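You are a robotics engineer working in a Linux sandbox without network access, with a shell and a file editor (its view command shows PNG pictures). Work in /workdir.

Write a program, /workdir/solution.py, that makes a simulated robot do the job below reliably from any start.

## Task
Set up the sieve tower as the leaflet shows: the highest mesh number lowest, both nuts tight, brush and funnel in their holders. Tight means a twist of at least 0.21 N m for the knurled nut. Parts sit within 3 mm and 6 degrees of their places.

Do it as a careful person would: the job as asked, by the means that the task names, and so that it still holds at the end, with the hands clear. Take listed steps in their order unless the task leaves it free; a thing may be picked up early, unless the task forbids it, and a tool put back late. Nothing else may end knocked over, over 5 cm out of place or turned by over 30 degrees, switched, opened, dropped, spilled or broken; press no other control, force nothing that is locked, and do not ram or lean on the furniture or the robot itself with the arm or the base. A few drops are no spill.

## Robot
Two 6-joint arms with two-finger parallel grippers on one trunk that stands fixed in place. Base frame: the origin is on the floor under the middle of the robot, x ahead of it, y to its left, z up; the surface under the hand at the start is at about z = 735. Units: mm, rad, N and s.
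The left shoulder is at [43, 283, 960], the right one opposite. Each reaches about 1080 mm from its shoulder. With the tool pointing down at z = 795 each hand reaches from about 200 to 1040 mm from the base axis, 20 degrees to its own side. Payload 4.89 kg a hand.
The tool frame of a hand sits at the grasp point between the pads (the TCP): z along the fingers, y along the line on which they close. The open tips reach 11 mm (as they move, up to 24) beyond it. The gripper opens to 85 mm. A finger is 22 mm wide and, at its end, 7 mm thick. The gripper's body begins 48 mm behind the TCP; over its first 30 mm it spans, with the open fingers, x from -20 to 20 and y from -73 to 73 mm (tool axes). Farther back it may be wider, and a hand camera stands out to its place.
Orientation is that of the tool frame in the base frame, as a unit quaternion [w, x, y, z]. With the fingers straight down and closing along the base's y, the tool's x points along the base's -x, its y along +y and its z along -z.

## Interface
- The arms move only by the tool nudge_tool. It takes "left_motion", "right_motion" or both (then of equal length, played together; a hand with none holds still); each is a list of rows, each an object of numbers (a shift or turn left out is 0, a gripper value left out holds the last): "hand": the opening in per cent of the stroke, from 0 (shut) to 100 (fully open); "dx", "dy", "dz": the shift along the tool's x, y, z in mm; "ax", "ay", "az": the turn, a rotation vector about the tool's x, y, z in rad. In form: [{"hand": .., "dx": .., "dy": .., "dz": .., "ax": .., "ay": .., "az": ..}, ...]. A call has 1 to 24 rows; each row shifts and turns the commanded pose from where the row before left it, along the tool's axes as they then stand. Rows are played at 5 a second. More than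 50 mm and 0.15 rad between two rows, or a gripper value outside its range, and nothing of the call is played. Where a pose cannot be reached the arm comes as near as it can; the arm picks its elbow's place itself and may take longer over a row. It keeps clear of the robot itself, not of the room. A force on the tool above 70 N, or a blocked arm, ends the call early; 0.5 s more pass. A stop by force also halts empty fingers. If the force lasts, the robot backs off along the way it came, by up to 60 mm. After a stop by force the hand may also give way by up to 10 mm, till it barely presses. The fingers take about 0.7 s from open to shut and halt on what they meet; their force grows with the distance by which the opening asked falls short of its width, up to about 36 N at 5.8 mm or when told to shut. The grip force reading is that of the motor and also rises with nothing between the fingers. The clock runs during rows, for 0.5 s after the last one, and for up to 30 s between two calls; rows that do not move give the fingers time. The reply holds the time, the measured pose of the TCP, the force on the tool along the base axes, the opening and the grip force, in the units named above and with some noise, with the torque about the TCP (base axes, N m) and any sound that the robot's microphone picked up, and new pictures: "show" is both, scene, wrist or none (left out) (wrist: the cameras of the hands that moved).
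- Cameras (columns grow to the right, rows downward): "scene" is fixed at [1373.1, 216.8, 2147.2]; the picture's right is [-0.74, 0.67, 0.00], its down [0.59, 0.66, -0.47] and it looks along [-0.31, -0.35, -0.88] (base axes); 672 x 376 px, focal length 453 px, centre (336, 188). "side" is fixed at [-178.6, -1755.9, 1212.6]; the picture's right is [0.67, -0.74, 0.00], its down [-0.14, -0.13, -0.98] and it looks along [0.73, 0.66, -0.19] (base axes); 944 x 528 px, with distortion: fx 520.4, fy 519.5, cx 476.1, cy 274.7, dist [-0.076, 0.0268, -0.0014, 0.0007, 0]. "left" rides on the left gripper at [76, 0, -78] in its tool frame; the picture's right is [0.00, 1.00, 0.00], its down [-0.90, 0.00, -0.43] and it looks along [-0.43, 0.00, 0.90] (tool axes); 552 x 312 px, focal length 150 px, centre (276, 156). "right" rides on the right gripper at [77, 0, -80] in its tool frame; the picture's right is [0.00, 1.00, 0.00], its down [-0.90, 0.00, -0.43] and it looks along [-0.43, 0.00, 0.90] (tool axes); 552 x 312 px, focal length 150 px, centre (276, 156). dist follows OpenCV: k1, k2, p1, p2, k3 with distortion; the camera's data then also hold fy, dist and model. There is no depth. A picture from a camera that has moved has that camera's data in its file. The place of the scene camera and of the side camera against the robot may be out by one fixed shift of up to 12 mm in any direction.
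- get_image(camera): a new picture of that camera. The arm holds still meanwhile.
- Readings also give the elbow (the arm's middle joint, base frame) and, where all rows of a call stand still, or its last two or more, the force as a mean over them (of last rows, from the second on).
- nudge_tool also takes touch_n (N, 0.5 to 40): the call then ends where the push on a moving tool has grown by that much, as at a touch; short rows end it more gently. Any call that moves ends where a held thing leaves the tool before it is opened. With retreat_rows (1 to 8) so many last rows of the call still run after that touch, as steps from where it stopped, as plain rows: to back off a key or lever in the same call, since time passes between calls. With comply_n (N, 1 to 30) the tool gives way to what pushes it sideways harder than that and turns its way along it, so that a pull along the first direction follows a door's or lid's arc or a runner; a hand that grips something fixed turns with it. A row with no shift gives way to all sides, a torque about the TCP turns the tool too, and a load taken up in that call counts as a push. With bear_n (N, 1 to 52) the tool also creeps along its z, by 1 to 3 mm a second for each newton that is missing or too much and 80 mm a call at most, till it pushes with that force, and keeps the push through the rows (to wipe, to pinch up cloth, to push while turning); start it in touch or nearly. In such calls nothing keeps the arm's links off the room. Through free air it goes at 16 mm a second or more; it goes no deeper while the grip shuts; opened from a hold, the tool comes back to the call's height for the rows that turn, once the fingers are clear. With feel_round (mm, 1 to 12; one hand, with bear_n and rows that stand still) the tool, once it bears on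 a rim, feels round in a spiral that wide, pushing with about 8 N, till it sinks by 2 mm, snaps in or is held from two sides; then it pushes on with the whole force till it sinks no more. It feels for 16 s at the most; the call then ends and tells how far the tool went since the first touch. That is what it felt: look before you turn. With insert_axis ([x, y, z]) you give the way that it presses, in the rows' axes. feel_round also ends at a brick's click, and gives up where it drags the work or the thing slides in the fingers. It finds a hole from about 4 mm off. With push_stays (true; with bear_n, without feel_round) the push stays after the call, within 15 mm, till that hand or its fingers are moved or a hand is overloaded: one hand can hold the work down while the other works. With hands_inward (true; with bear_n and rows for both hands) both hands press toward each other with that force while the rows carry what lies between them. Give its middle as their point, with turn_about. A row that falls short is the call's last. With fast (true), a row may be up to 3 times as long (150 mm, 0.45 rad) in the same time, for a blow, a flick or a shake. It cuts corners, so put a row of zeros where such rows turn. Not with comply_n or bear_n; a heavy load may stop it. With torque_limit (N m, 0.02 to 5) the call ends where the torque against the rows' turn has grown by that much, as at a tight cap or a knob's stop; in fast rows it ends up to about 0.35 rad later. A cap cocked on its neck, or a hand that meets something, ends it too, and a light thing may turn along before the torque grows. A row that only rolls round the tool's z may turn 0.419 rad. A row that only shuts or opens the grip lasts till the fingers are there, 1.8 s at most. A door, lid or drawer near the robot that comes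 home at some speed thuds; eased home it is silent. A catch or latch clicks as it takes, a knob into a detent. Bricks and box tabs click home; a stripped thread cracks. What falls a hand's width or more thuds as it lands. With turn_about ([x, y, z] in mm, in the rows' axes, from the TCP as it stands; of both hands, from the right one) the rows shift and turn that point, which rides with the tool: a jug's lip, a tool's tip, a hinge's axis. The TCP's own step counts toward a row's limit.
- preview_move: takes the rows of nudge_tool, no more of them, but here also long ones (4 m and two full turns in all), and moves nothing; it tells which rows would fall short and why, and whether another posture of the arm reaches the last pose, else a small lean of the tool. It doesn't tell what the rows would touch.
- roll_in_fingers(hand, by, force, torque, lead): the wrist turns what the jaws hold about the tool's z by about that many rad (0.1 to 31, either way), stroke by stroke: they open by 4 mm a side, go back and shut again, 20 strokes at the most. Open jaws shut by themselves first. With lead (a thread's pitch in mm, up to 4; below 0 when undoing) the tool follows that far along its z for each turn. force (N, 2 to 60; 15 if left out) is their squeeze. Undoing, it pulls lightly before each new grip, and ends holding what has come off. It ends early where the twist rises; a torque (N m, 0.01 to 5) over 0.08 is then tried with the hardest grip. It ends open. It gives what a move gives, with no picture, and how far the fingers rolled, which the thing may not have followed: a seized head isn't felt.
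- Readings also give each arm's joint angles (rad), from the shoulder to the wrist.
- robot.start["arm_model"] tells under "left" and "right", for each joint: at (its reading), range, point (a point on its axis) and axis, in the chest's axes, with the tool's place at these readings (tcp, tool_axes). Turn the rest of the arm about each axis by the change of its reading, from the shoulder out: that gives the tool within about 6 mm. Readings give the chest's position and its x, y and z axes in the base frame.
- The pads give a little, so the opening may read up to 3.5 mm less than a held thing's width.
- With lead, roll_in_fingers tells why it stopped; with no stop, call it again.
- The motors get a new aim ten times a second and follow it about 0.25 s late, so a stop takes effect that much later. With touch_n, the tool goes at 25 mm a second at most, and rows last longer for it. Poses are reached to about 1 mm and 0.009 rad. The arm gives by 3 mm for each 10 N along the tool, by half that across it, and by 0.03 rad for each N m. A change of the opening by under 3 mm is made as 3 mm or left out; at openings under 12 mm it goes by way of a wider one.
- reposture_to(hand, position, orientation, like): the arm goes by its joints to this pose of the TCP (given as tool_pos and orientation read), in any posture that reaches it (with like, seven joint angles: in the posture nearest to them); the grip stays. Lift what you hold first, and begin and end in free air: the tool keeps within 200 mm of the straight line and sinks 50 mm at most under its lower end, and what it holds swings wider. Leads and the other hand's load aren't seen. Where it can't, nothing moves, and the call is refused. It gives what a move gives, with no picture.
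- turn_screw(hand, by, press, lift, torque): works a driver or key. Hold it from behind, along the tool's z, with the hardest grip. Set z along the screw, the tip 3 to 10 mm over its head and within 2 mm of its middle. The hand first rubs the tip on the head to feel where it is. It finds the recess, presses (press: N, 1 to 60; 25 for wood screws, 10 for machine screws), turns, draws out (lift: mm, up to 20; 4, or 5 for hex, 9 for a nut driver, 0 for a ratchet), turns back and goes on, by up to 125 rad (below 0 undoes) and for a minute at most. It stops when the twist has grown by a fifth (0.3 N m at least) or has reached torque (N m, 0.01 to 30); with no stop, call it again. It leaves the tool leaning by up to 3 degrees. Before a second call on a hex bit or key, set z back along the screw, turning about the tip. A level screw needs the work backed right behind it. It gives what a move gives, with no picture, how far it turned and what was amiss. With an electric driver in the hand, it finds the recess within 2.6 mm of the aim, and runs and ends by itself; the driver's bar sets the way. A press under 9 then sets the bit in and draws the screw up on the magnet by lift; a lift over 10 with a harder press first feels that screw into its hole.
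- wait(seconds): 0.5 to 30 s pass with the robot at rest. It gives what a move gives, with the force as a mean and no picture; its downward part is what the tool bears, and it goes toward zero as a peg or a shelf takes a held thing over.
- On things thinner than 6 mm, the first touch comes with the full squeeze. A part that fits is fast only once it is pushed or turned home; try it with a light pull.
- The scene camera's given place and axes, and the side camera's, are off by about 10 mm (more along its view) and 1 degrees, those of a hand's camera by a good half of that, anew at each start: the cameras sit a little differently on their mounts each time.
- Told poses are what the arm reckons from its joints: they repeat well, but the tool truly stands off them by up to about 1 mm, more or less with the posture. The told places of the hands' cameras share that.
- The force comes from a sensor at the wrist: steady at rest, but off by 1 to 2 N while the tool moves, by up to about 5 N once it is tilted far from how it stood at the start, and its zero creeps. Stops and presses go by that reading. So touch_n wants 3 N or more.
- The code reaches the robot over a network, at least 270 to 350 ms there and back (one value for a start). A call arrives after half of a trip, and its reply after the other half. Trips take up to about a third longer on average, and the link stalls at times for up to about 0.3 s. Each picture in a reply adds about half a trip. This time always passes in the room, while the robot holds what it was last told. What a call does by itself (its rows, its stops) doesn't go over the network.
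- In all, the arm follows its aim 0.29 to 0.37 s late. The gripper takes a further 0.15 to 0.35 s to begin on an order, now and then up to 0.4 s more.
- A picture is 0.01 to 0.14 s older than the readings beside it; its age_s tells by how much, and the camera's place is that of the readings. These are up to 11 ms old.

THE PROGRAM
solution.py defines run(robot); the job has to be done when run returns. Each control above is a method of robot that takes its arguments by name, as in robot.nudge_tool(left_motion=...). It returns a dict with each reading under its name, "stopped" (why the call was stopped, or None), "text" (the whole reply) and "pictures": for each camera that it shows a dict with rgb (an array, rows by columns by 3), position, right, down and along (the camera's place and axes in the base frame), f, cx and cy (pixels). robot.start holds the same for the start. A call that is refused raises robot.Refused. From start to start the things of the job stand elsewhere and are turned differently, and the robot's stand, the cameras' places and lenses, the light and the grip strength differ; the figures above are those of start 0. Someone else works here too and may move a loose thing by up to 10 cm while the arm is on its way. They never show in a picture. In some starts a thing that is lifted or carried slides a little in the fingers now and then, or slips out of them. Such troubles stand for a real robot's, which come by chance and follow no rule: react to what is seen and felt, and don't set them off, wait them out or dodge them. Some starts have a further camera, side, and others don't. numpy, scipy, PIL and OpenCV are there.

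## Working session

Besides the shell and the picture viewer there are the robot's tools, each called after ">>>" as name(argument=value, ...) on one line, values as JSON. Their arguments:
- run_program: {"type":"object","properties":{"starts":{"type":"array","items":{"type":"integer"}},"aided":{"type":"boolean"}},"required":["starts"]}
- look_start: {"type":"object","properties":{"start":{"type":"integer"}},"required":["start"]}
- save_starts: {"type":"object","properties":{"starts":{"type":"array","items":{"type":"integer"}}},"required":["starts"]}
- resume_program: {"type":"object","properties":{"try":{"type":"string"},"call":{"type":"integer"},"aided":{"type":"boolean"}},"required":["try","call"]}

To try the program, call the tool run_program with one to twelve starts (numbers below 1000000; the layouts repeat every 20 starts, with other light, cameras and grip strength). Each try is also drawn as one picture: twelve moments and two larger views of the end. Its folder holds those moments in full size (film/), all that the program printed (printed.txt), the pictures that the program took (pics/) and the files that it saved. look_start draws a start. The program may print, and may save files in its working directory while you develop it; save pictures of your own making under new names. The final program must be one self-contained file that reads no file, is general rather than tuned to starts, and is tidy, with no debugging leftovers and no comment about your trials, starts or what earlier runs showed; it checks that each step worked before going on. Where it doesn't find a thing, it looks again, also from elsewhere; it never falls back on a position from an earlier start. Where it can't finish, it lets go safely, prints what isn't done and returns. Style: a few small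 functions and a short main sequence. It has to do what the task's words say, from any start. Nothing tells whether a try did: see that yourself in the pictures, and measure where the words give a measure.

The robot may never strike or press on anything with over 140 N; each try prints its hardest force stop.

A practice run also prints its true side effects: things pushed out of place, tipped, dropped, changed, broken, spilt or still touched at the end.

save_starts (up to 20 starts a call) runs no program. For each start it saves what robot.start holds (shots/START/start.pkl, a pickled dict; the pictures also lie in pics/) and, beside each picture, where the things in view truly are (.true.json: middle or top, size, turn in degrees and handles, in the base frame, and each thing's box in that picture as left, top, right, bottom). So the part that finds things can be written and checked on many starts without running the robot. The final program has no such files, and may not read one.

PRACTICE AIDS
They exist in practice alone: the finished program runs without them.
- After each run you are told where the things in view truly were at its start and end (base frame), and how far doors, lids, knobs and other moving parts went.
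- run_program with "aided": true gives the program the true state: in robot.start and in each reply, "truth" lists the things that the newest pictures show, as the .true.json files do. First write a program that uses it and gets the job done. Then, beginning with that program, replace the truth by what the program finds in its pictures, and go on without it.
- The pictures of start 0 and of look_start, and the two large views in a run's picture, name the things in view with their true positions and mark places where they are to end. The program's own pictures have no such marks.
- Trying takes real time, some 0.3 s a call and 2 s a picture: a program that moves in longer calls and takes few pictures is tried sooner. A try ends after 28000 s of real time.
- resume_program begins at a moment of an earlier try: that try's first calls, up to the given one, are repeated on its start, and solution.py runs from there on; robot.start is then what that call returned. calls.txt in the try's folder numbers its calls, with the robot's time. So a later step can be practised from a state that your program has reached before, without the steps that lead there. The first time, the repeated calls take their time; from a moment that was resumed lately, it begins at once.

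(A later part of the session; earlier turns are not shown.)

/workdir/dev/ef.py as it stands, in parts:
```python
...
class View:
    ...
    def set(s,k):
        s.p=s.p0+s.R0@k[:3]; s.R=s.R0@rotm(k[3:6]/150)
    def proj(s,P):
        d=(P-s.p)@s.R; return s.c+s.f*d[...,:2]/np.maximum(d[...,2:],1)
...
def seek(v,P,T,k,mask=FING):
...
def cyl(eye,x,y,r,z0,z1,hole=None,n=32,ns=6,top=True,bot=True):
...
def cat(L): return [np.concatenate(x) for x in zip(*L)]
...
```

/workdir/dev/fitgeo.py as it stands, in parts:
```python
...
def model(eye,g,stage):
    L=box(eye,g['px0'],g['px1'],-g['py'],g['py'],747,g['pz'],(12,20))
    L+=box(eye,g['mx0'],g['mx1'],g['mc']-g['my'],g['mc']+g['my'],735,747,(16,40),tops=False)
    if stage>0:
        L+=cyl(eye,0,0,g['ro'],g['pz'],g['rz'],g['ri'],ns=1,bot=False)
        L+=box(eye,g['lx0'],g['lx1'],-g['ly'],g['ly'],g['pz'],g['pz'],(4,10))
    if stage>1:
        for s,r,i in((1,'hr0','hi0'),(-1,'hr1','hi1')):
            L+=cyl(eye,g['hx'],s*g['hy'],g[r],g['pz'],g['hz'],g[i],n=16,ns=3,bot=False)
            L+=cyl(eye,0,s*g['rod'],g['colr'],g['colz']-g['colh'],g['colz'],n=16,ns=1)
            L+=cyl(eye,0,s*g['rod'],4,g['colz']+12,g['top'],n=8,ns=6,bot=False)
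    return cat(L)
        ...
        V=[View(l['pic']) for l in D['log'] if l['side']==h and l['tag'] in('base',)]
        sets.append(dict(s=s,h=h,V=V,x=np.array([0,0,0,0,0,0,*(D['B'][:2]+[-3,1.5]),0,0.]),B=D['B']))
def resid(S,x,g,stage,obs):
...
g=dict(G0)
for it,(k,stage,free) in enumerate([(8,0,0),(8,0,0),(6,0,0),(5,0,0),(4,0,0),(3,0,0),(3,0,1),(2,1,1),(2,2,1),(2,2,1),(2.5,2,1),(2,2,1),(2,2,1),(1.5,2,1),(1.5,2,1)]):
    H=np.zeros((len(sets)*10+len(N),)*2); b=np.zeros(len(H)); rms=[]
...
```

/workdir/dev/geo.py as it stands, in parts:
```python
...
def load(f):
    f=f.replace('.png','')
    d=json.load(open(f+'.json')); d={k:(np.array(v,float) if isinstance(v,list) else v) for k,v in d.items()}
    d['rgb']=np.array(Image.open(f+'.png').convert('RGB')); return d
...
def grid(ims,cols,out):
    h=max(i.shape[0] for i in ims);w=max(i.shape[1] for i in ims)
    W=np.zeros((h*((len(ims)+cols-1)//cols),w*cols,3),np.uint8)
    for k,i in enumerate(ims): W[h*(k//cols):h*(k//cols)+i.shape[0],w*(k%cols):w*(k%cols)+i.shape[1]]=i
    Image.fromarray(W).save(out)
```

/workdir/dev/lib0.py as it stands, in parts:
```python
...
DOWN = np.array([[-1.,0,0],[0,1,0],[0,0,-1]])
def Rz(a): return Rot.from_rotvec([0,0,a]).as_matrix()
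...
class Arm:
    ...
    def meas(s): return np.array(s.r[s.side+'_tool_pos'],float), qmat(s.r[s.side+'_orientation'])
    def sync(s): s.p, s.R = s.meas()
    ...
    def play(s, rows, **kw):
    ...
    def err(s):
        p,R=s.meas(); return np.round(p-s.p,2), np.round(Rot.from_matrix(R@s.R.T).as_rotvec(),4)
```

View /workdir/v/a.png

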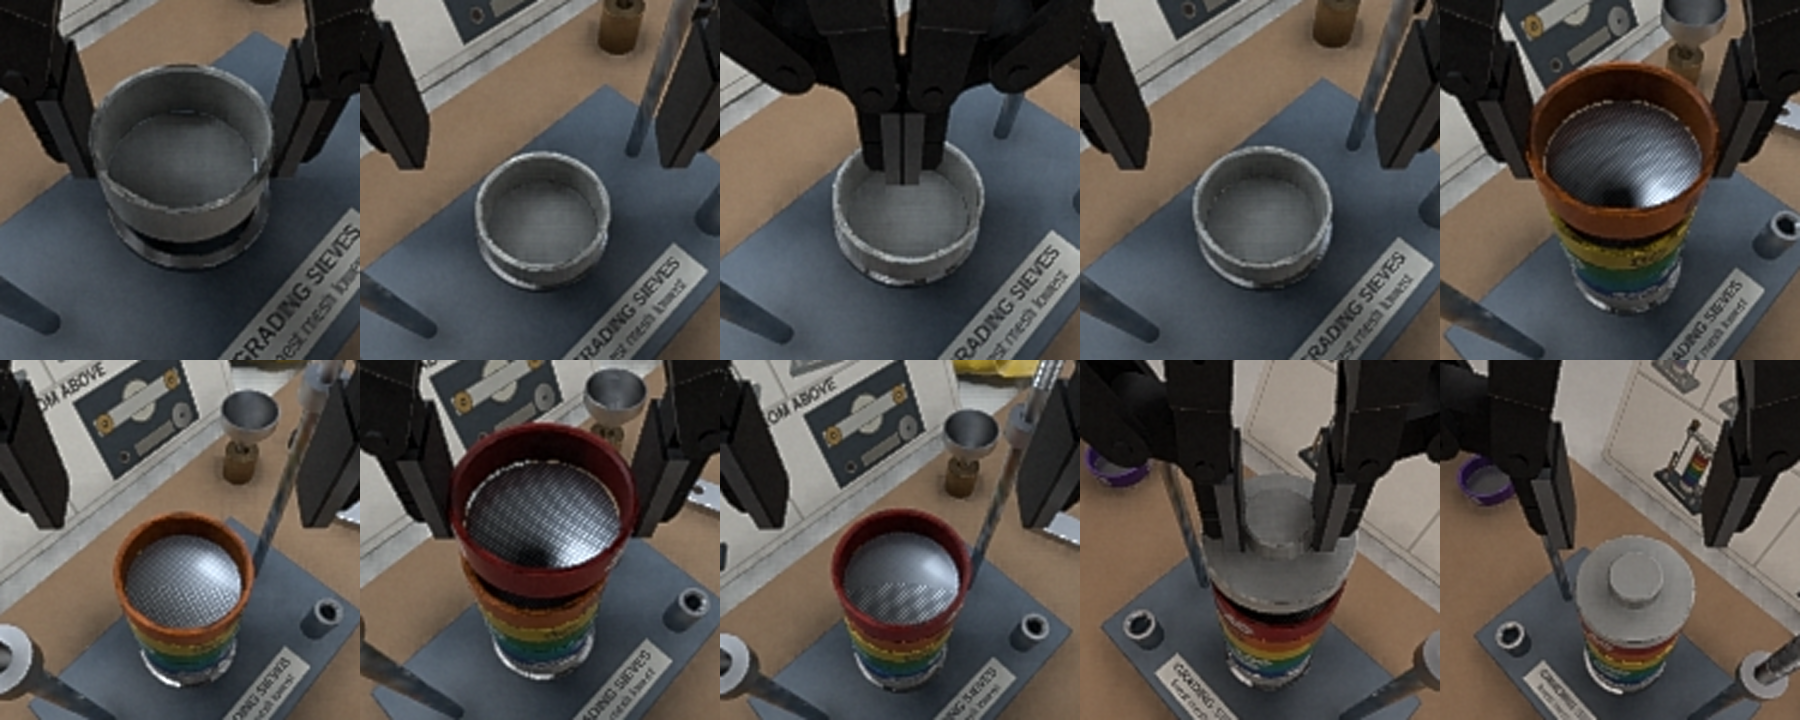

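```bash
cd /workdir
python3 - <<'EOF'
import re
s=open('dev/fitgeo.py').read()
s=re.sub(r"G0=dict\(.*\)\n","G0=dict(px0=-78,px1=46,py=100,pz=763,ro=34,ri=30,rz=768,rod=70,colz=911,colh=8,colr=8,top=950,hx=-56,hy=66,hr0=11,hr1=9.5,hi0=7,hi1=4.5,hz=793,lx0=-70.5,lx1=-49,ly=42.5,mx0=-201,mx1=119,my=400,mc=0,rx=0)\n",s,count=1)
s=s.replace("[-3,1.5]","[-8,1.5]").replace("L+=cyl(eye,0,s*g['rod']","L+=cyl(eye,g['rx'],s*g['rod']").replace("(2,2,1),(2,2,1),(2.5","(2,2,1),(2,2,1),(2,2,1),(2.5")
open('dev/fitgeo.py','w').write(s)
EOF
export OMP_NUM_THREADS=1; python3 dev/fitgeo.py | tail -14
cat > dev/fitparts.py <<'EOF'
import sys; sys.path.insert(0,'dev')
from ef import *
from geo import grid
cal=pickle.load(open('data/cal.pkl','rb'))
M={'sieve':(dict(r=29.5,i=27,h=20,s=5),lambda e,g:cyl(e,0,0,g['r'],g['s'],g['h'],g['i'],n=48,ns=1)),
'pan':(dict(r=29.5,i=27,h=25),lambda e,g:cyl(e,0,0,g['r'],0,g['h'],g['i'],n=48,ns=1)),
'lid':(dict(r=29.5,s=5,t=11,k=13,h=23),lambda e,g:cyl(e,0,0,g['r'],g['s'],g['t'],n=48,ns=1)+cyl(e,0,0,g['k'],g['t'],g['h'],n=24,ns=1)),
'nut':(dict(r=14,i=4,h=13),lambda e,g:cyl(e,0,0,g['r'],0,g['h'],g['i'],n=32,ns=1)),
'buffer':(dict(r=11,i=5,h=12),lambda e,g:cyl(e,0,0,g['r'],0,g['h'],g['i'],n=32,ns=1)),
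'funnel':(dict(r=21.5,i=20,h=66,s=56),lambda e,g:cyl(e,0,0,g['r'],g['s'],g['h'],g['i'],n=32,ns=1))}
for key,(g,fn) in M.items():
    items=[]
    for s in (0,7,11,13,14,16):
        D=pickle.load(open(f'data/a{s}.pkl','rb'))
        for t in D['truth']:
            if not t['name'].endswith(key) or t['tilt'] or t['foot_top_z'][0]!=747: continue
            c=np.array(t['centre'],float); V=[]
            for l in D['log']:
                if l['tag']==t['name'] and np.linalg.norm(l['p'][:2]-c[:2])<30:
                    v=View(l['pic']); v.set(cal[s,l['side']][:6]); V.append(v)
            if V: items.append(dict(V=V,c=c,x=np.array([c[0],c[1],747.]),s=s))
    N=list(g)
    for k in (3,3,2,2,1.5,1.5,1.5):
        H=np.zeros((len(items)*2+len(N),)*2);b=np.zeros(len(H))
        for ii,I in enumerate(items):
            for v in I['V']:
                eye=v.p-I['x'];P,T,m=cat(fn(eye,g)); e,n,w=seek(v,P[m]+I['x'],T[m],k)
                f=lambda x,g:((v.proj(cat(fn(eye,g))[0][m]+x)-e)*n).sum(1)
                r=f(I['x'],g);w=w/(1+(r/(k*.3))**2)
                J=np.array([(f(I['x']+np.eye(3)[i]*.01,g)-r)/.01 for i in range(2)]+[(f(I['x'],{**g,q:g[q]+.01})-r)/.01 for q in N]).T
                ix=np.r_[ii*2:ii*2+2,len(items)*2:len(H)];H[np.ix_(ix,ix)]+=J.T@(J*w[:,None]);b[ix]+=J.T@(r*w)
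        d=-np.linalg.solve(H+np.eye(len(H))*.1,b)
        for ii,I in enumerate(items): I['x'][:2]+=d[ii*2:ii*2+2]
        for i,q in enumerate(N): g[q]+=d[len(items)*2+i]
    E=np.array([I['x'][:2]-I['c'][:2] for I in items])
    print(key,{k:round(float(v),1) for k,v in g.items()},E.mean(0),E.std(0),len(E))
EOF
python3 dev/fitparts.py
```

```text
1.5 [0.22 0.19 0.19 0.2  0.19 0.21 0.2  0.2  0.22 0.19 0.19 0.21]
{'px0': -78.05, 'px1': 45.73, 'py': 99.67, 'pz': 762.8, 'ro': 32.32, 'ri': 32.34, 'rz': 769.01, 'rod': 70.12, 'colz': 913.18, 'colh': 7.61, 'colr': 8.42, 'top': 949.63, 'hx': -56.04, 'hy': 66.03, 'hr0': 10.47, 'hr1': 9.25, 'hi0': 7.13, 'hi1': 4.29, 'hz': 792.42, 'lx0': -70.67, 'lx1': -49.15, 'ly': 42.6, 'mx0': -201.14, 'mx1': 118.62, 'my': 399.86, 'mc': -0.06, 'rx': -0.1}
0 left [  4.211   2.159 -16.174   0.58    0.121  -1.152  -8.289   2.162  -0.224  -0.064]
0 right [ 6.692  5.425  5.233  1.683 -1.004 -0.55  -7.91   1.296  0.143 -0.272]
7 left [ 2.653  1.796  7.328 -0.088  1.37  -0.674 -7.753  1.392  0.025  0.091]
7 right [-0.49  -0.456 -2.91  -1.358  1.202  0.136 -8.543  1.578 -0.114 -0.296]
11 left [-2.165 -1.439 -5.825 -1.352 -0.027 -1.366 -8.572  2.32   0.179  0.026]
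11 right [-2.163  0.894  2.249 -0.662 -0.591  0.843 -7.523  1.404 -0.302 -0.224]
13 left [ 7.579 -0.289 -6.802  0.527  0.597  0.23  -6.332  1.07   0.014  0.393]
13 right [ 0.173  2.765  6.859 -1.07   0.442 -0.885 -7.716  1.859 -0.181 -0.084]
14 left [-1.884 -1.995  0.58   1.439 -0.805  0.493 -7.049  1.027  0.027 -0.064]
14 right [ 3.498 -1.15   9.124 -0.551  0.187 -1.049 -8.     1.453 -0.191 -0.16 ]
16 left [ -4.198   2.624 -15.52   -1.693  -1.442   0.657  -7.61    1.635   0.362   0.221]
16 right [-1.854  6.86   8.009  0.576 -0.581 -0.811 -7.791  2.697  0.236  0.086]
sieve {'r': 30.3, 'i': 26.0, 'h': 19.1, 's': 18.8} [ 0.485 -0.571] [0.614 0.501] 11
pan {'r': 29.9, 'i': 26.4, 'h': 24.5} [ 0.409 -0.422] [0.838 0.489] 6
lid {'r': 29.7, 's': 9.9, 't': 11.0, 'k': 12.5, 'h': 21.4} [ 0.345 -0.668] [0.427 0.322] 4
nut {'r': 13.7, 'i': 3.2, 'h': 12.6} [-0.008 -0.151] [0.305 0.441] 9
buffer {'r': 10.7, 'i': 4.9, 'h': 10.8} [-0.042 -0.278] [0.27 0.45] 11
funnel {'r': 19.7, 'i': 19.8, 'h': 66.6, 's': 49.1} [-0.106 -0.174] [0.535 0.414] 6
```

```bash
cd /workdir
tail -3 runs/009_start4/calls.txt
cat dev/lib0.py > dev/lib1.py; cat >> dev/lib1.py <<'EOF'
LOG=[]
class Lost(Exception): pass
def F(A): return A.r[A.side+'_ft_force']
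def st(A,tag): print(tag,A.meas()[0],'F',F(A),'M',A.r[A.side+'_moment'],'w',A.r[A.side+'_gripper_width'],'g',A.r[A.side+'_finger_force'])
def extra(r): print('   ',[l for l in r['text'].split('\n') if not l.startswith(('left_','right_','chest','left joints','right joints'))])
def snap(A,tag):
    c=A.robot.get_image(camera=A.side)
    LOG.append(dict(tag=tag,side=A.side,pic=c['pictures'][A.side],truth=c.get('truth'),p=A.meas()[0],R=A.meas()[1],w=A.r[A.side+'_gripper_width']))
    pickle.dump(LOG,open('log.pkl','wb')); return c['truth']
def find(T,n,near=None):
    T=T['things'] if isinstance(T,dict) else T
    T=[t for t in T if t['name']==n]
    return min(T,key=lambda t:0 if near is None else np.linalg.norm(np.array(t['centre'])-near)) if T else None
def go(A,p,R=None,**k):
    R=A.R if R is None else R
    A.sync(); r=A.go(p,R,**k); A.R=R
    if r['stopped'] and 'left the tool' in r['stopped']: raise Lost
    return r
def fine(A,p,R=None):
    R=A.R if R is None else R
    for i in range(4):
        go(A,p,R); A.p=np.array(p,float); e=A.err()
        if np.abs(e[0]).max()<.35 and np.abs(e[1]).max()<.004: break
    print('  fine',i,e)
EOF
cat dev/lib1.py > solution.py; cat >> solution.py <<'EOF'
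def run(robot):
    robot.start.update(robot.wait(seconds=.5))
    R=Arm(robot,'right'); B=np.array([526,47.6,0])
    go(R,[456,-145,1000],DOWN)
    for d in [(0,0,0),(0,0,0),(.3,0,0),(.3,0,0),(.3,0,0),(-.3,0,0),(-.3,0,0),(0,.5,0),(0,.5,0),(0,-.5,0),(0,0,1),(0,0,-1),(10,0,0),(-10,0,0),(0,10,0),(0,-10,0)]:
        R.go(R.p+d); e=R.err(); R.r=robot.wait(seconds=.5); print(d,e[0],R.err())
    yaw=math.radians(-162+180); Rt=Rz(yaw)@DOWN
    go(R,[456,-145,800],Rt,hand=55); fine(R,[456,-145,773]); R.play([{'hand':0}]); st(R,'bar')
    go(R,[456,-145,800]); snap(R,'bar held'); go(R,[456,-145,990]); go(R,B+[0,0,990],Rz(np.pi/2)@DOWN); fine(R,B+[0,0,981]); t=find(snap(R,'bar over'),'clamp bar'); print(t)
    go(R,B+[0,0,945],step=2,touch_n=4); st(R,'down'); go(R,B+[0,0,932],step=2,touch_n=4); st(R,'down')
    print(find(snap(R,'bar down'),'clamp bar'))
EOF
```

```text
154 367.3 s nudge_tool
155 367.7 s get_image
156 369.0 s nudge_tool
```

>>> resume_program(try="runs/009_start4", call=156, aided=true)

```text
start 4: the program ran to its end; ended at 439 s after 52 calls; force stops 0; side effects: sv yoke is still touched; picture: runs/010_start4/film.png
truly, at the start (base frame, mm): catch pan middle [399.0, 215.0, 759.0], turned -78.0 degrees; purple sieve middle [476.0, 300.0, 757.0], turned -76.0 degrees; blue sieve middle [580.0, 349.0, 757.0], turned -17.0 degrees; teal sieve middle [380.0, 300.0, 757.0], turned -85.0 degrees; green sieve middle [476.0, 392.0, 757.0], turned -76.0 degrees; yellow sieve middle [386.0, 379.0, 757.0], turned 5.0 degrees; orange sieve middle [572.0, 208.0, 757.0], turned -85.0 degrees; red sieve middle [372.0, 120.0, 757.0], turned -80.0 degrees; sieve lid middle [326.0, -53.0, 758.0], turned -67.0 degrees; clamp bar middle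 [456.0, -145.0, 752.0], turned -162.0 degrees; rubber buffer middle [379.0, -295.0, 753.0], turned 13.0 degrees; rubber buffer middle [582.0, -168.0, 753.0], turned 59.0 degrees; sieve brush middle [530.0, -257.0, 795.0], turned -90.0 degrees; powder funnel middle [603.0, -102.0, 780.0], turned -90.0 degrees; knurled nut middle [557.0, -302.0, 753.0], turned 133.0 degrees; knurled nut middle [365.0, -230.0, 753.0], turned 0.0 degrees
truly, at the end (base frame, mm): catch pan middle [526.0, 47.0, 776.0], turned -56.0 degrees; purple sieve middle [558.0, 279.0, 757.0], turned -74.0 degrees; blue sieve middle [527.0, 47.0, 794.0], turned -6.0 degrees; teal sieve middle [528.0, 47.0, 809.0], turned -80.0 degrees; green sieve middle [528.0, 46.0, 824.0], turned -67.0 degrees; yellow sieve middle [529.0, 46.0, 838.0], turned 5.0 degrees; orange sieve middle [529.0, 46.0, 853.0], turned -86.0 degrees; red sieve middle [529.0, 46.0, 868.0], turned -80.0 degrees; sieve lid middle [529.0, 45.0, 885.0], turned -68.0 degrees; clamp bar middle [526.0, 49.0, 932.0], turned -90.0 degrees; rubber buffer middle [379.0, -295.0, 753.0], turned 13.0 degrees; rubber buffer middle [582.0, -168.0, 753.0], turned 59.0 degrees; sieve brush middle [530.0, -257.0, 795.0], turned -90.0 degrees; powder funnel middle [603.0, -102.0, 780.0], turned -90.0 degrees; knurled nut middle [557.0, -302.0, 753.0], turned 133.0 degrees; knurled nut middle [365.0, -230.0, 753.0], turned 0.0 degrees
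(0, 0, 0) [-0.1  0.4 -0.1] (array([-0.1,  0.4, -0.1]), array([ 0.002, -0.004,  0.   ]))
(0, 0, 0) [-0.1  0.4 -0.1] (array([-0.1,  0.4, -0.1]), array([ 0.002, -0.004,  0.   ]))
(0.3, 0, 0) [-0.4  0.4 -0.1] (array([-0.4,  0.4, -0.1]), array([ 0.002, -0.004,  0.   ]))
(0.3, 0, 0) [ 0.1 -0.4 -0.3] (array([ 0.1, -0.4, -0.3]), array([ 0.002, -0.004,  0.   ]))
(0.3, 0, 0) [-0.2 -0.4 -0.3] (array([-0.2, -0.4, -0.3]), array([ 0.002, -0.004,  0.   ]))
(-0.3, 0, 0) [ 0.1 -0.4 -0.3] (array([ 0.1, -0.4, -0.3]), array([ 0.002, -0.004,  0.   ]))
(-0.3, 0, 0) [ 0.4 -0.4 -0.3] (array([ 0.4, -0.4, -0.3]), array([ 0.002, -0.004,  0.   ]))
(0, 0.5, 0) [-0.3 -0.1 -0.4] (array([-0.2, -0.1, -0.4]), array([ 0.002, -0.004,  0.   ]))
(0, 0.5, 0) [ 0.2  0.  -0.2] (array([ 0.2,  0. , -0.2]), array([ 0.002, -0.004,  0.   ]))
(0, -0.5, 0) [ 0.2  0.5 -0.2] (array([-0.4, -0.2, -0.4]), array([ 0.002, -0.004,  0.   ]))
(0, 0, 1) [-0.6 -0.3 -0.2] (array([-0.5, -0.3, -0.3]), array([ 0.002, -0.004,  0.   ]))
(0, 0, -1) [-0.4 -0.3 -0.2] (array([-0.4, -0.3, -0.2]), array([ 0.002, -0.004,  0.   ]))
(10, 0, 0) [ 0.  -0.1 -0.2] (array([ 0. , -0.1, -0.3]), array([ 0.002, -0.004,  0.   ]))
(-10, 0, 0) [ 0.4 -0.3 -0.1] (array([ 0.3, -0.2, -0.1]), array([ 0.002, -0.004,  0.   ]))
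(0, 10, 0) [-0.6  0.1 -0.4] (array([-0.5,  0. , -0.4]), array([ 0.002, -0.004,  0.   ]))
(0, -10, 0) [-0.2 -0.1 -0.2] (array([-0.2, -0.2, -0.2]), array([ 0.002, -0.004,  0.   ]))
  fine 3 (array([-0.2,  0.2,  0.2]), array([-0.0036, -0.0026, -0.001 ]))
bar [ 455.8 -144.7  773.1] F [-0.3, 0.0, 0.0] M [0.03, -0.09, -0.01] w 23.9 g 34.3
  fine 3 (array([-0.2,  0.6,  0.3]), array([ 0.0028, -0.    ,  0.    ]))
{'name': 'clamp bar', 'centre': [525.0, 49.0, 960.0], 'size': [172.0, 24.0, 10.0], 'yaw': -90.0, 'tilt': 0, 'foot_top_z': [955.0, 965.0]}
STOP stopped in row 5 (right hand): the force on the tool changed by as much as was asked; the commanded pose now lies on the row's line, as far along as the tool got
down [525.8  48.4 976.8] F [0.2, -0.2, -1.1] M [0.05, 0.03, -0.03] w 23.9 g 35.2
STOP stopped in row 16 (right hand): the force on the tool changed by as much as was asked; the commanded pose now lies on the row's line, as far along as the tool got
down [526.2  48.4 952.9] F [-0.6, -0.3, -0.2] M [-0.08, -0.1, -0.01] w 23.9 g 35.5
{'name': 'clamp bar', 'centre': [526.0, 49.0, 932.0], 'size': [172.0, 24.0, 10.0], 'yaw': -90.0, 'tilt': 0, 'foot_top_z': [927.0, 937.0]}
```

```bash
cd /workdir; python3 -c "
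import sys; sys.path.insert(0,'dev')
from geo import *
L=pickle.load(open('runs/010_start4/log.pkl','rb'))
grid([cv2.resize(l['pic']['rgb'][::-1,::-1][30:290,216:336],None,fx=3.6,fy=3.6,interpolation=cv2.INTER_CUBIC) for l in L],3,'v/a.png')
"; tail -2 runs/010_start4/calls.txt
```

```text
207 438.4 s nudge_tool
208 438.8 s get_image
```

View /workdir/v/a.png

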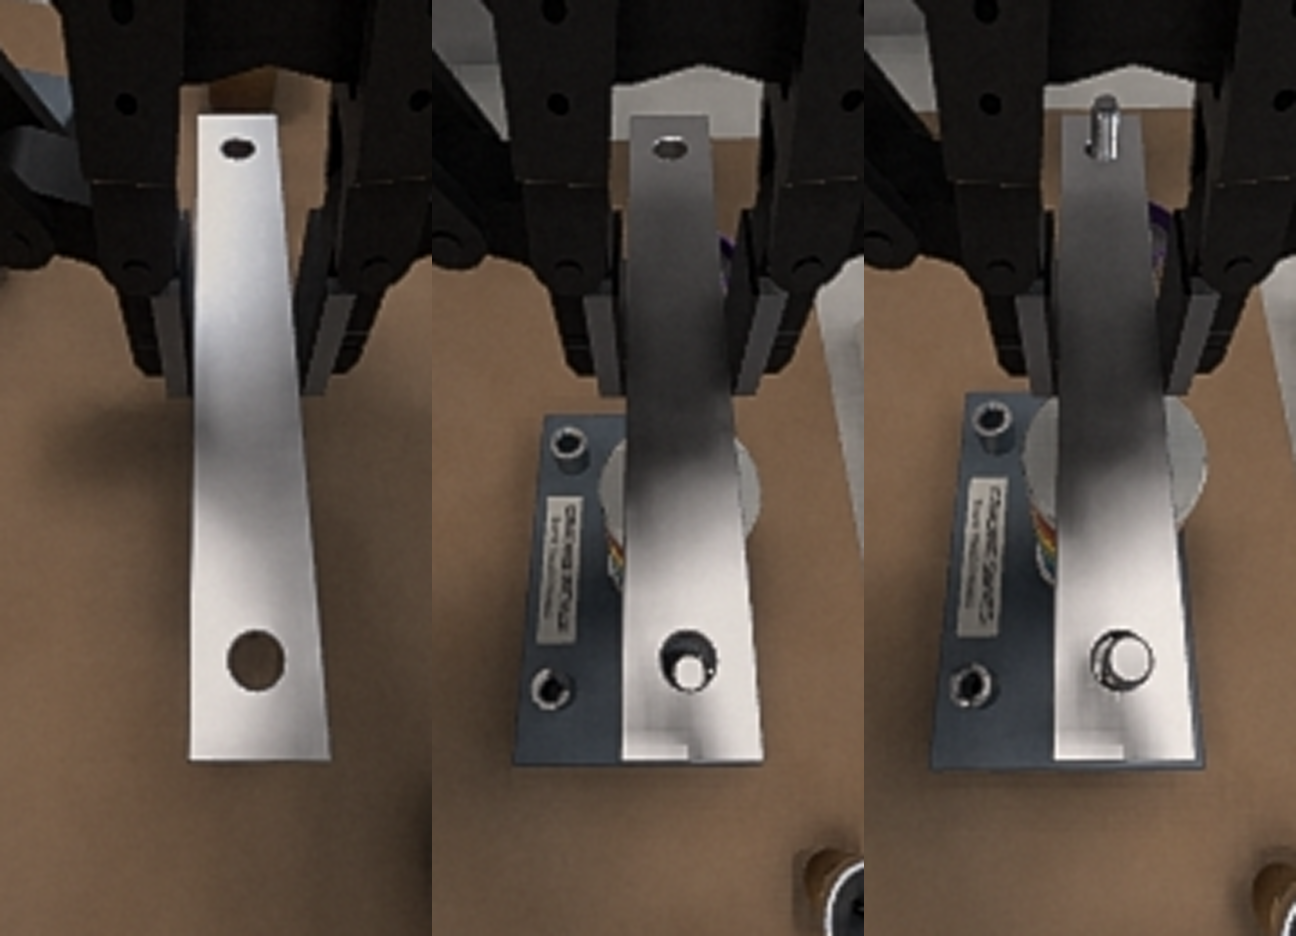

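```bash
cd /workdir; ls; ls dev runs data; cat dev/lib0.py; cat dev/lib1.py; cat solution.py | tail -80
```

```text
data
dev
pics
runs
shots
solution.py
start0
v
data:
a0.pkl
a11.pkl
a13.pkl
a14.pkl
a16.pkl
a7.pkl
cal.pkl

dev:
crop.py
crops.py
ef.py
fitgeo.py
fitparts.py
geo.py
leaf.py
lib0.py
lib1.py
mont.py

runs:
002_start16
003_start0
004_start0
005_start0
006_start0
006_start11
006_start13
006_start14
006_start16
006_start7
007_start0
008_start0
009_start4
010_start4
import numpy as np, math, pickle
from scipy.spatial.transform import Rotation as Rot
DOWN = np.array([[-1.,0,0],[0,1,0],[0,0,-1]])
def Rz(a): return Rot.from_rotvec([0,0,a]).as_matrix()
def Ry(a): return Rot.from_rotvec([0,a,0]).as_matrix()
def Rx(a): return Rot.from_rotvec([a,0,0]).as_matrix()
def qmat(q): return Rot.from_quat([q[1],q[2],q[3],q[0]]).as_matrix()
class Arm:
    def __init__(s, robot, side):
        s.robot, s.side = robot, side
        s.r = robot.start
        s.sync()
    def meas(s): return np.array(s.r[s.side+'_tool_pos'],float), qmat(s.r[s.side+'_orientation'])
    def sync(s): s.p, s.R = s.meas()
    def rows(s, p, R, step=48, ang=0.14, n=None):
        rv = Rot.from_matrix(s.R.T@R).as_rotvec()
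        n = n or max(1, math.ceil(max(np.linalg.norm(p-s.p)/step, np.linalg.norm(rv)/ang)))
        d=(p-s.p)/n; out=[]; Rc=s.R
        for i in range(n):
            dl=Rc.T@d
            out.append(dict(dx=dl[0],dy=dl[1],dz=dl[2],ax=rv[0]/n,ay=rv[1]/n,az=rv[2]/n))
            Rc=Rc@Rot.from_rotvec(rv/n).as_matrix()
        s.p,s.R=np.array(p,float),R
        return [{k:float(v) for k,v in r.items()} for r in out]
    def play(s, rows, **kw):
        show=kw.pop('show',None)
        for i in range(0,len(rows),24):
            k=dict(kw)
            if show and i+24>=len(rows): k['show']=show
            s.r=s.robot.nudge_tool(**{s.side+'_motion':rows[i:i+24]},**k)
            if s.r['stopped']:
                print('STOP',s.r['stopped']); s.sync(); break
        return s.r
    def go(s,p,R=None,hand=None,step=48,**kw):
        rows=s.rows(np.array(p,float), s.R if R is None else R, step)
        if hand is not None: rows[0]['hand']=hand
        return s.play(rows,**kw)
    def pic(s):
        s.r=s.robot.get_image(camera=s.side); return s.r['pictures'][s.side]
    def err(s):
        p,R=s.meas(); return np.round(p-s.p,2), np.round(Rot.from_matrix(R@s.R.T).as_rotvec(),4)
import numpy as np, math, pickle
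from scipy.spatial.transform import Rotation as Rot
DOWN = np.array([[-1.,0,0],[0,1,0],[0,0,-1]])
def Rz(a): return Rot.from_rotvec([0,0,a]).as_matrix()
def Ry(a): return Rot.from_rotvec([0,a,0]).as_matrix()
def Rx(a): return Rot.from_rotvec([a,0,0]).as_matrix()
def qmat(q): return Rot.from_quat([q[1],q[2],q[3],q[0]]).as_matrix()
class Arm:
    def __init__(s, robot, side):
        s.robot, s.side = robot, side
        s.r = robot.start
        s.sync()
    def meas(s): return np.array(s.r[s.side+'_tool_pos'],float), qmat(s.r[s.side+'_orientation'])
    def sync(s): s.p, s.R = s.meas()
    def rows(s, p, R, step=48, ang=0.14, n=None):
        rv = Rot.from_matrix(s.R.T@R).as_rotvec()
        n = n or max(1, math.ceil(max(np.linalg.norm(p-s.p)/step, np.linalg.norm(rv)/ang)))
        d=(p-s.p)/n; out=[]; Rc=s.R
        for i in range(n):
            dl=Rc.T@d
            out.append(dict(dx=dl[0],dy=dl[1],dz=dl[2],ax=rv[0]/n,ay=rv[1]/n,az=rv[2]/n))
            Rc=Rc@Rot.from_rotvec(rv/n).as_matrix()
        s.p,s.R=np.array(p,float),R
        return [{k:float(v) for k,v in r.items()} for r in out]
    def play(s, rows, **kw):
        show=kw.pop('show',None)
        for i in range(0,len(rows),24):
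            k=dict(kw)
            if show and i+24>=len(rows): k['show']=show
            s.r=s.robot.nudge_tool(**{s.side+'_motion':rows[i:i+24]},**k)
            if s.r['stopped']:
                print('STOP',s.r['stopped']); s.sync(); break
        return s.r
    def go(s,p,R=None,hand=None,step=48,**kw):
        rows=s.rows(np.array(p,float), s.R if R is None else R, step)
        if hand is not None: rows[0]['hand']=hand
        return s.play(rows,**kw)
    def pic(s):
        s.r=s.robot.get_image(camera=s.side); return s.r['pictures'][s.side]
    def err(s):
        p,R=s.meas(); return np.round(p-s.p,2), np.round(Rot.from_matrix(R@s.R.T).as_rotvec(),4)
LOG=[]
class Lost(Exception): pass
def F(A): return A.r[A.side+'_ft_force']
def st(A,tag): print(tag,A.meas()[0],'F',F(A),'M',A.r[A.side+'_moment'],'w',A.r[A.side+'_gripper_width'],'g',A.r[A.side+'_finger_force'])
def extra(r): print('   ',[l for l in r['text'].split('\n') if not l.startswith(('left_','right_','chest','left joints','right joints'))])
def snap(A,tag):
    c=A.robot.get_image(camera=A.side)
    LOG.append(dict(tag=tag,side=A.side,pic=c['pictures'][A.side],truth=c.get('truth'),p=A.meas()[0],R=A.meas()[1],w=A.r[A.side+'_gripper_width']))
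    pickle.dump(LOG,open('log.pkl','wb')); return c['truth']
def find(T,n,near=None):
    T=T['things'] if isinstance(T,dict) else T
    T=[t for t in T if t['name']==n]
    return min(T,key=lambda t:0 if near is None else np.linalg.norm(np.array(t['centre'])-near)) if T else None
def go(A,p,R=None,**k):
    R=A.R if R is None else R
    A.sync(); r=A.go(p,R,**k); A.R=R
    if r['stopped'] and 'left the tool' in r['stopped']: raise Lost
    return r
def fine(A,p,R=None):
    R=A.R if R is None else R
    for i in range(4):
        go(A,p,R); A.p=np.array(p,float); e=A.err()
        if np.abs(e[0]).max()<.35 and np.abs(e[1]).max()<.004: break
    print('  fine',i,e)
import numpy as np, math, pickle
from scipy.spatial.transform import Rotation as Rot
DOWN = np.array([[-1.,0,0],[0,1,0],[0,0,-1]])
def Rz(a): return Rot.from_rotvec([0,0,a]).as_matrix()
def Ry(a): return Rot.from_rotvec([0,a,0]).as_matrix()
def Rx(a): return Rot.from_rotvec([a,0,0]).as_matrix()
def qmat(q): return Rot.from_quat([q[1],q[2],q[3],q[0]]).as_matrix()
class Arm:
    def __init__(s, robot, side):
        s.robot, s.side = robot, side
        s.r = robot.start
        s.sync()
    def meas(s): return np.array(s.r[s.side+'_tool_pos'],float), qmat(s.r[s.side+'_orientation'])
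    def sync(s): s.p, s.R = s.meas()
    def rows(s, p, R, step=48, ang=0.14, n=None):
        rv = Rot.from_matrix(s.R.T@R).as_rotvec()
        n = n or max(1, math.ceil(max(np.linalg.norm(p-s.p)/step, np.linalg.norm(rv)/ang)))
        d=(p-s.p)/n; out=[]; Rc=s.R
        for i in range(n):
            dl=Rc.T@d
            out.append(dict(dx=dl[0],dy=dl[1],dz=dl[2],ax=rv[0]/n,ay=rv[1]/n,az=rv[2]/n))
            Rc=Rc@Rot.from_rotvec(rv/n).as_matrix()
        s.p,s.R=np.array(p,float),R
        return [{k:float(v) for k,v in r.items()} for r in out]
    def play(s, rows, **kw):
        show=kw.pop('show',None)
        for i in range(0,len(rows),24):
            k=dict(kw)
            if show and i+24>=len(rows): k['show']=show
            s.r=s.robot.nudge_tool(**{s.side+'_motion':rows[i:i+24]},**k)
            if s.r['stopped']:
                print('STOP',s.r['stopped']); s.sync(); break
        return s.r
    def go(s,p,R=None,hand=None,step=48,**kw):
        rows=s.rows(np.array(p,float), s.R if R is None else R, step)
        if hand is not None: rows[0]['hand']=hand
        return s.play(rows,**kw)
    def pic(s):
        s.r=s.robot.get_image(camera=s.side); return s.r['pictures'][s.side]
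    def err(s):
        p,R=s.meas(); return np.round(p-s.p,2), np.round(Rot.from_matrix(R@s.R.T).as_rotvec(),4)
LOG=[]
class Lost(Exception): pass
def F(A): return A.r[A.side+'_ft_force']
def st(A,tag): print(tag,A.meas()[0],'F',F(A),'M',A.r[A.side+'_moment'],'w',A.r[A.side+'_gripper_width'],'g',A.r[A.side+'_finger_force'])
def extra(r): print('   ',[l for l in r['text'].split('\n') if not l.startswith(('left_','right_','chest','left joints','right joints'))])
def snap(A,tag):
    c=A.robot.get_image(camera=A.side)
    LOG.append(dict(tag=tag,side=A.side,pic=c['pictures'][A.side],truth=c.get('truth'),p=A.meas()[0],R=A.meas()[1],w=A.r[A.side+'_gripper_width']))
    pickle.dump(LOG,open('log.pkl','wb')); return c['truth']
def find(T,n,near=None):
    T=T['things'] if isinstance(T,dict) else T
    T=[t for t in T if t['name']==n]
    return min(T,key=lambda t:0 if near is None else np.linalg.norm(np.array(t['centre'])-near)) if T else None
def go(A,p,R=None,**k):
    R=A.R if R is None else R
    A.sync(); r=A.go(p,R,**k); A.R=R
    if r['stopped'] and 'left the tool' in r['stopped']: raise Lost
    return r
def fine(A,p,R=None):
    R=A.R if R is None else R
    for i in range(4):
        go(A,p,R); A.p=np.array(p,float); e=A.err()
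        if np.abs(e[0]).max()<.35 and np.abs(e[1]).max()<.004: break
    print('  fine',i,e)
def run(robot):
    robot.start.update(robot.wait(seconds=.5))
    R=Arm(robot,'right'); B=np.array([526,47.6,0])
    go(R,[456,-145,1000],DOWN)
    for d in [(0,0,0),(0,0,0),(.3,0,0),(.3,0,0),(.3,0,0),(-.3,0,0),(-.3,0,0),(0,.5,0),(0,.5,0),(0,-.5,0),(0,0,1),(0,0,-1),(10,0,0),(-10,0,0),(0,10,0),(0,-10,0)]:
        R.go(R.p+d); e=R.err(); R.r=robot.wait(seconds=.5); print(d,e[0],R.err())
    yaw=math.radians(-162+180); Rt=Rz(yaw)@DOWN
    go(R,[456,-145,800],Rt,hand=55); fine(R,[456,-145,773]); R.play([{'hand':0}]); st(R,'bar')
    go(R,[456,-145,800]); snap(R,'bar held'); go(R,[456,-145,990]); go(R,B+[0,0,990],Rz(np.pi/2)@DOWN); fine(R,B+[0,0,981]); t=find(snap(R,'bar over'),'clamp bar'); print(t)
    go(R,B+[0,0,945],step=2,touch_n=4); st(R,'down'); go(R,B+[0,0,932],step=2,touch_n=4); st(R,'down')
    print(find(snap(R,'bar down'),'clamp bar'))
```

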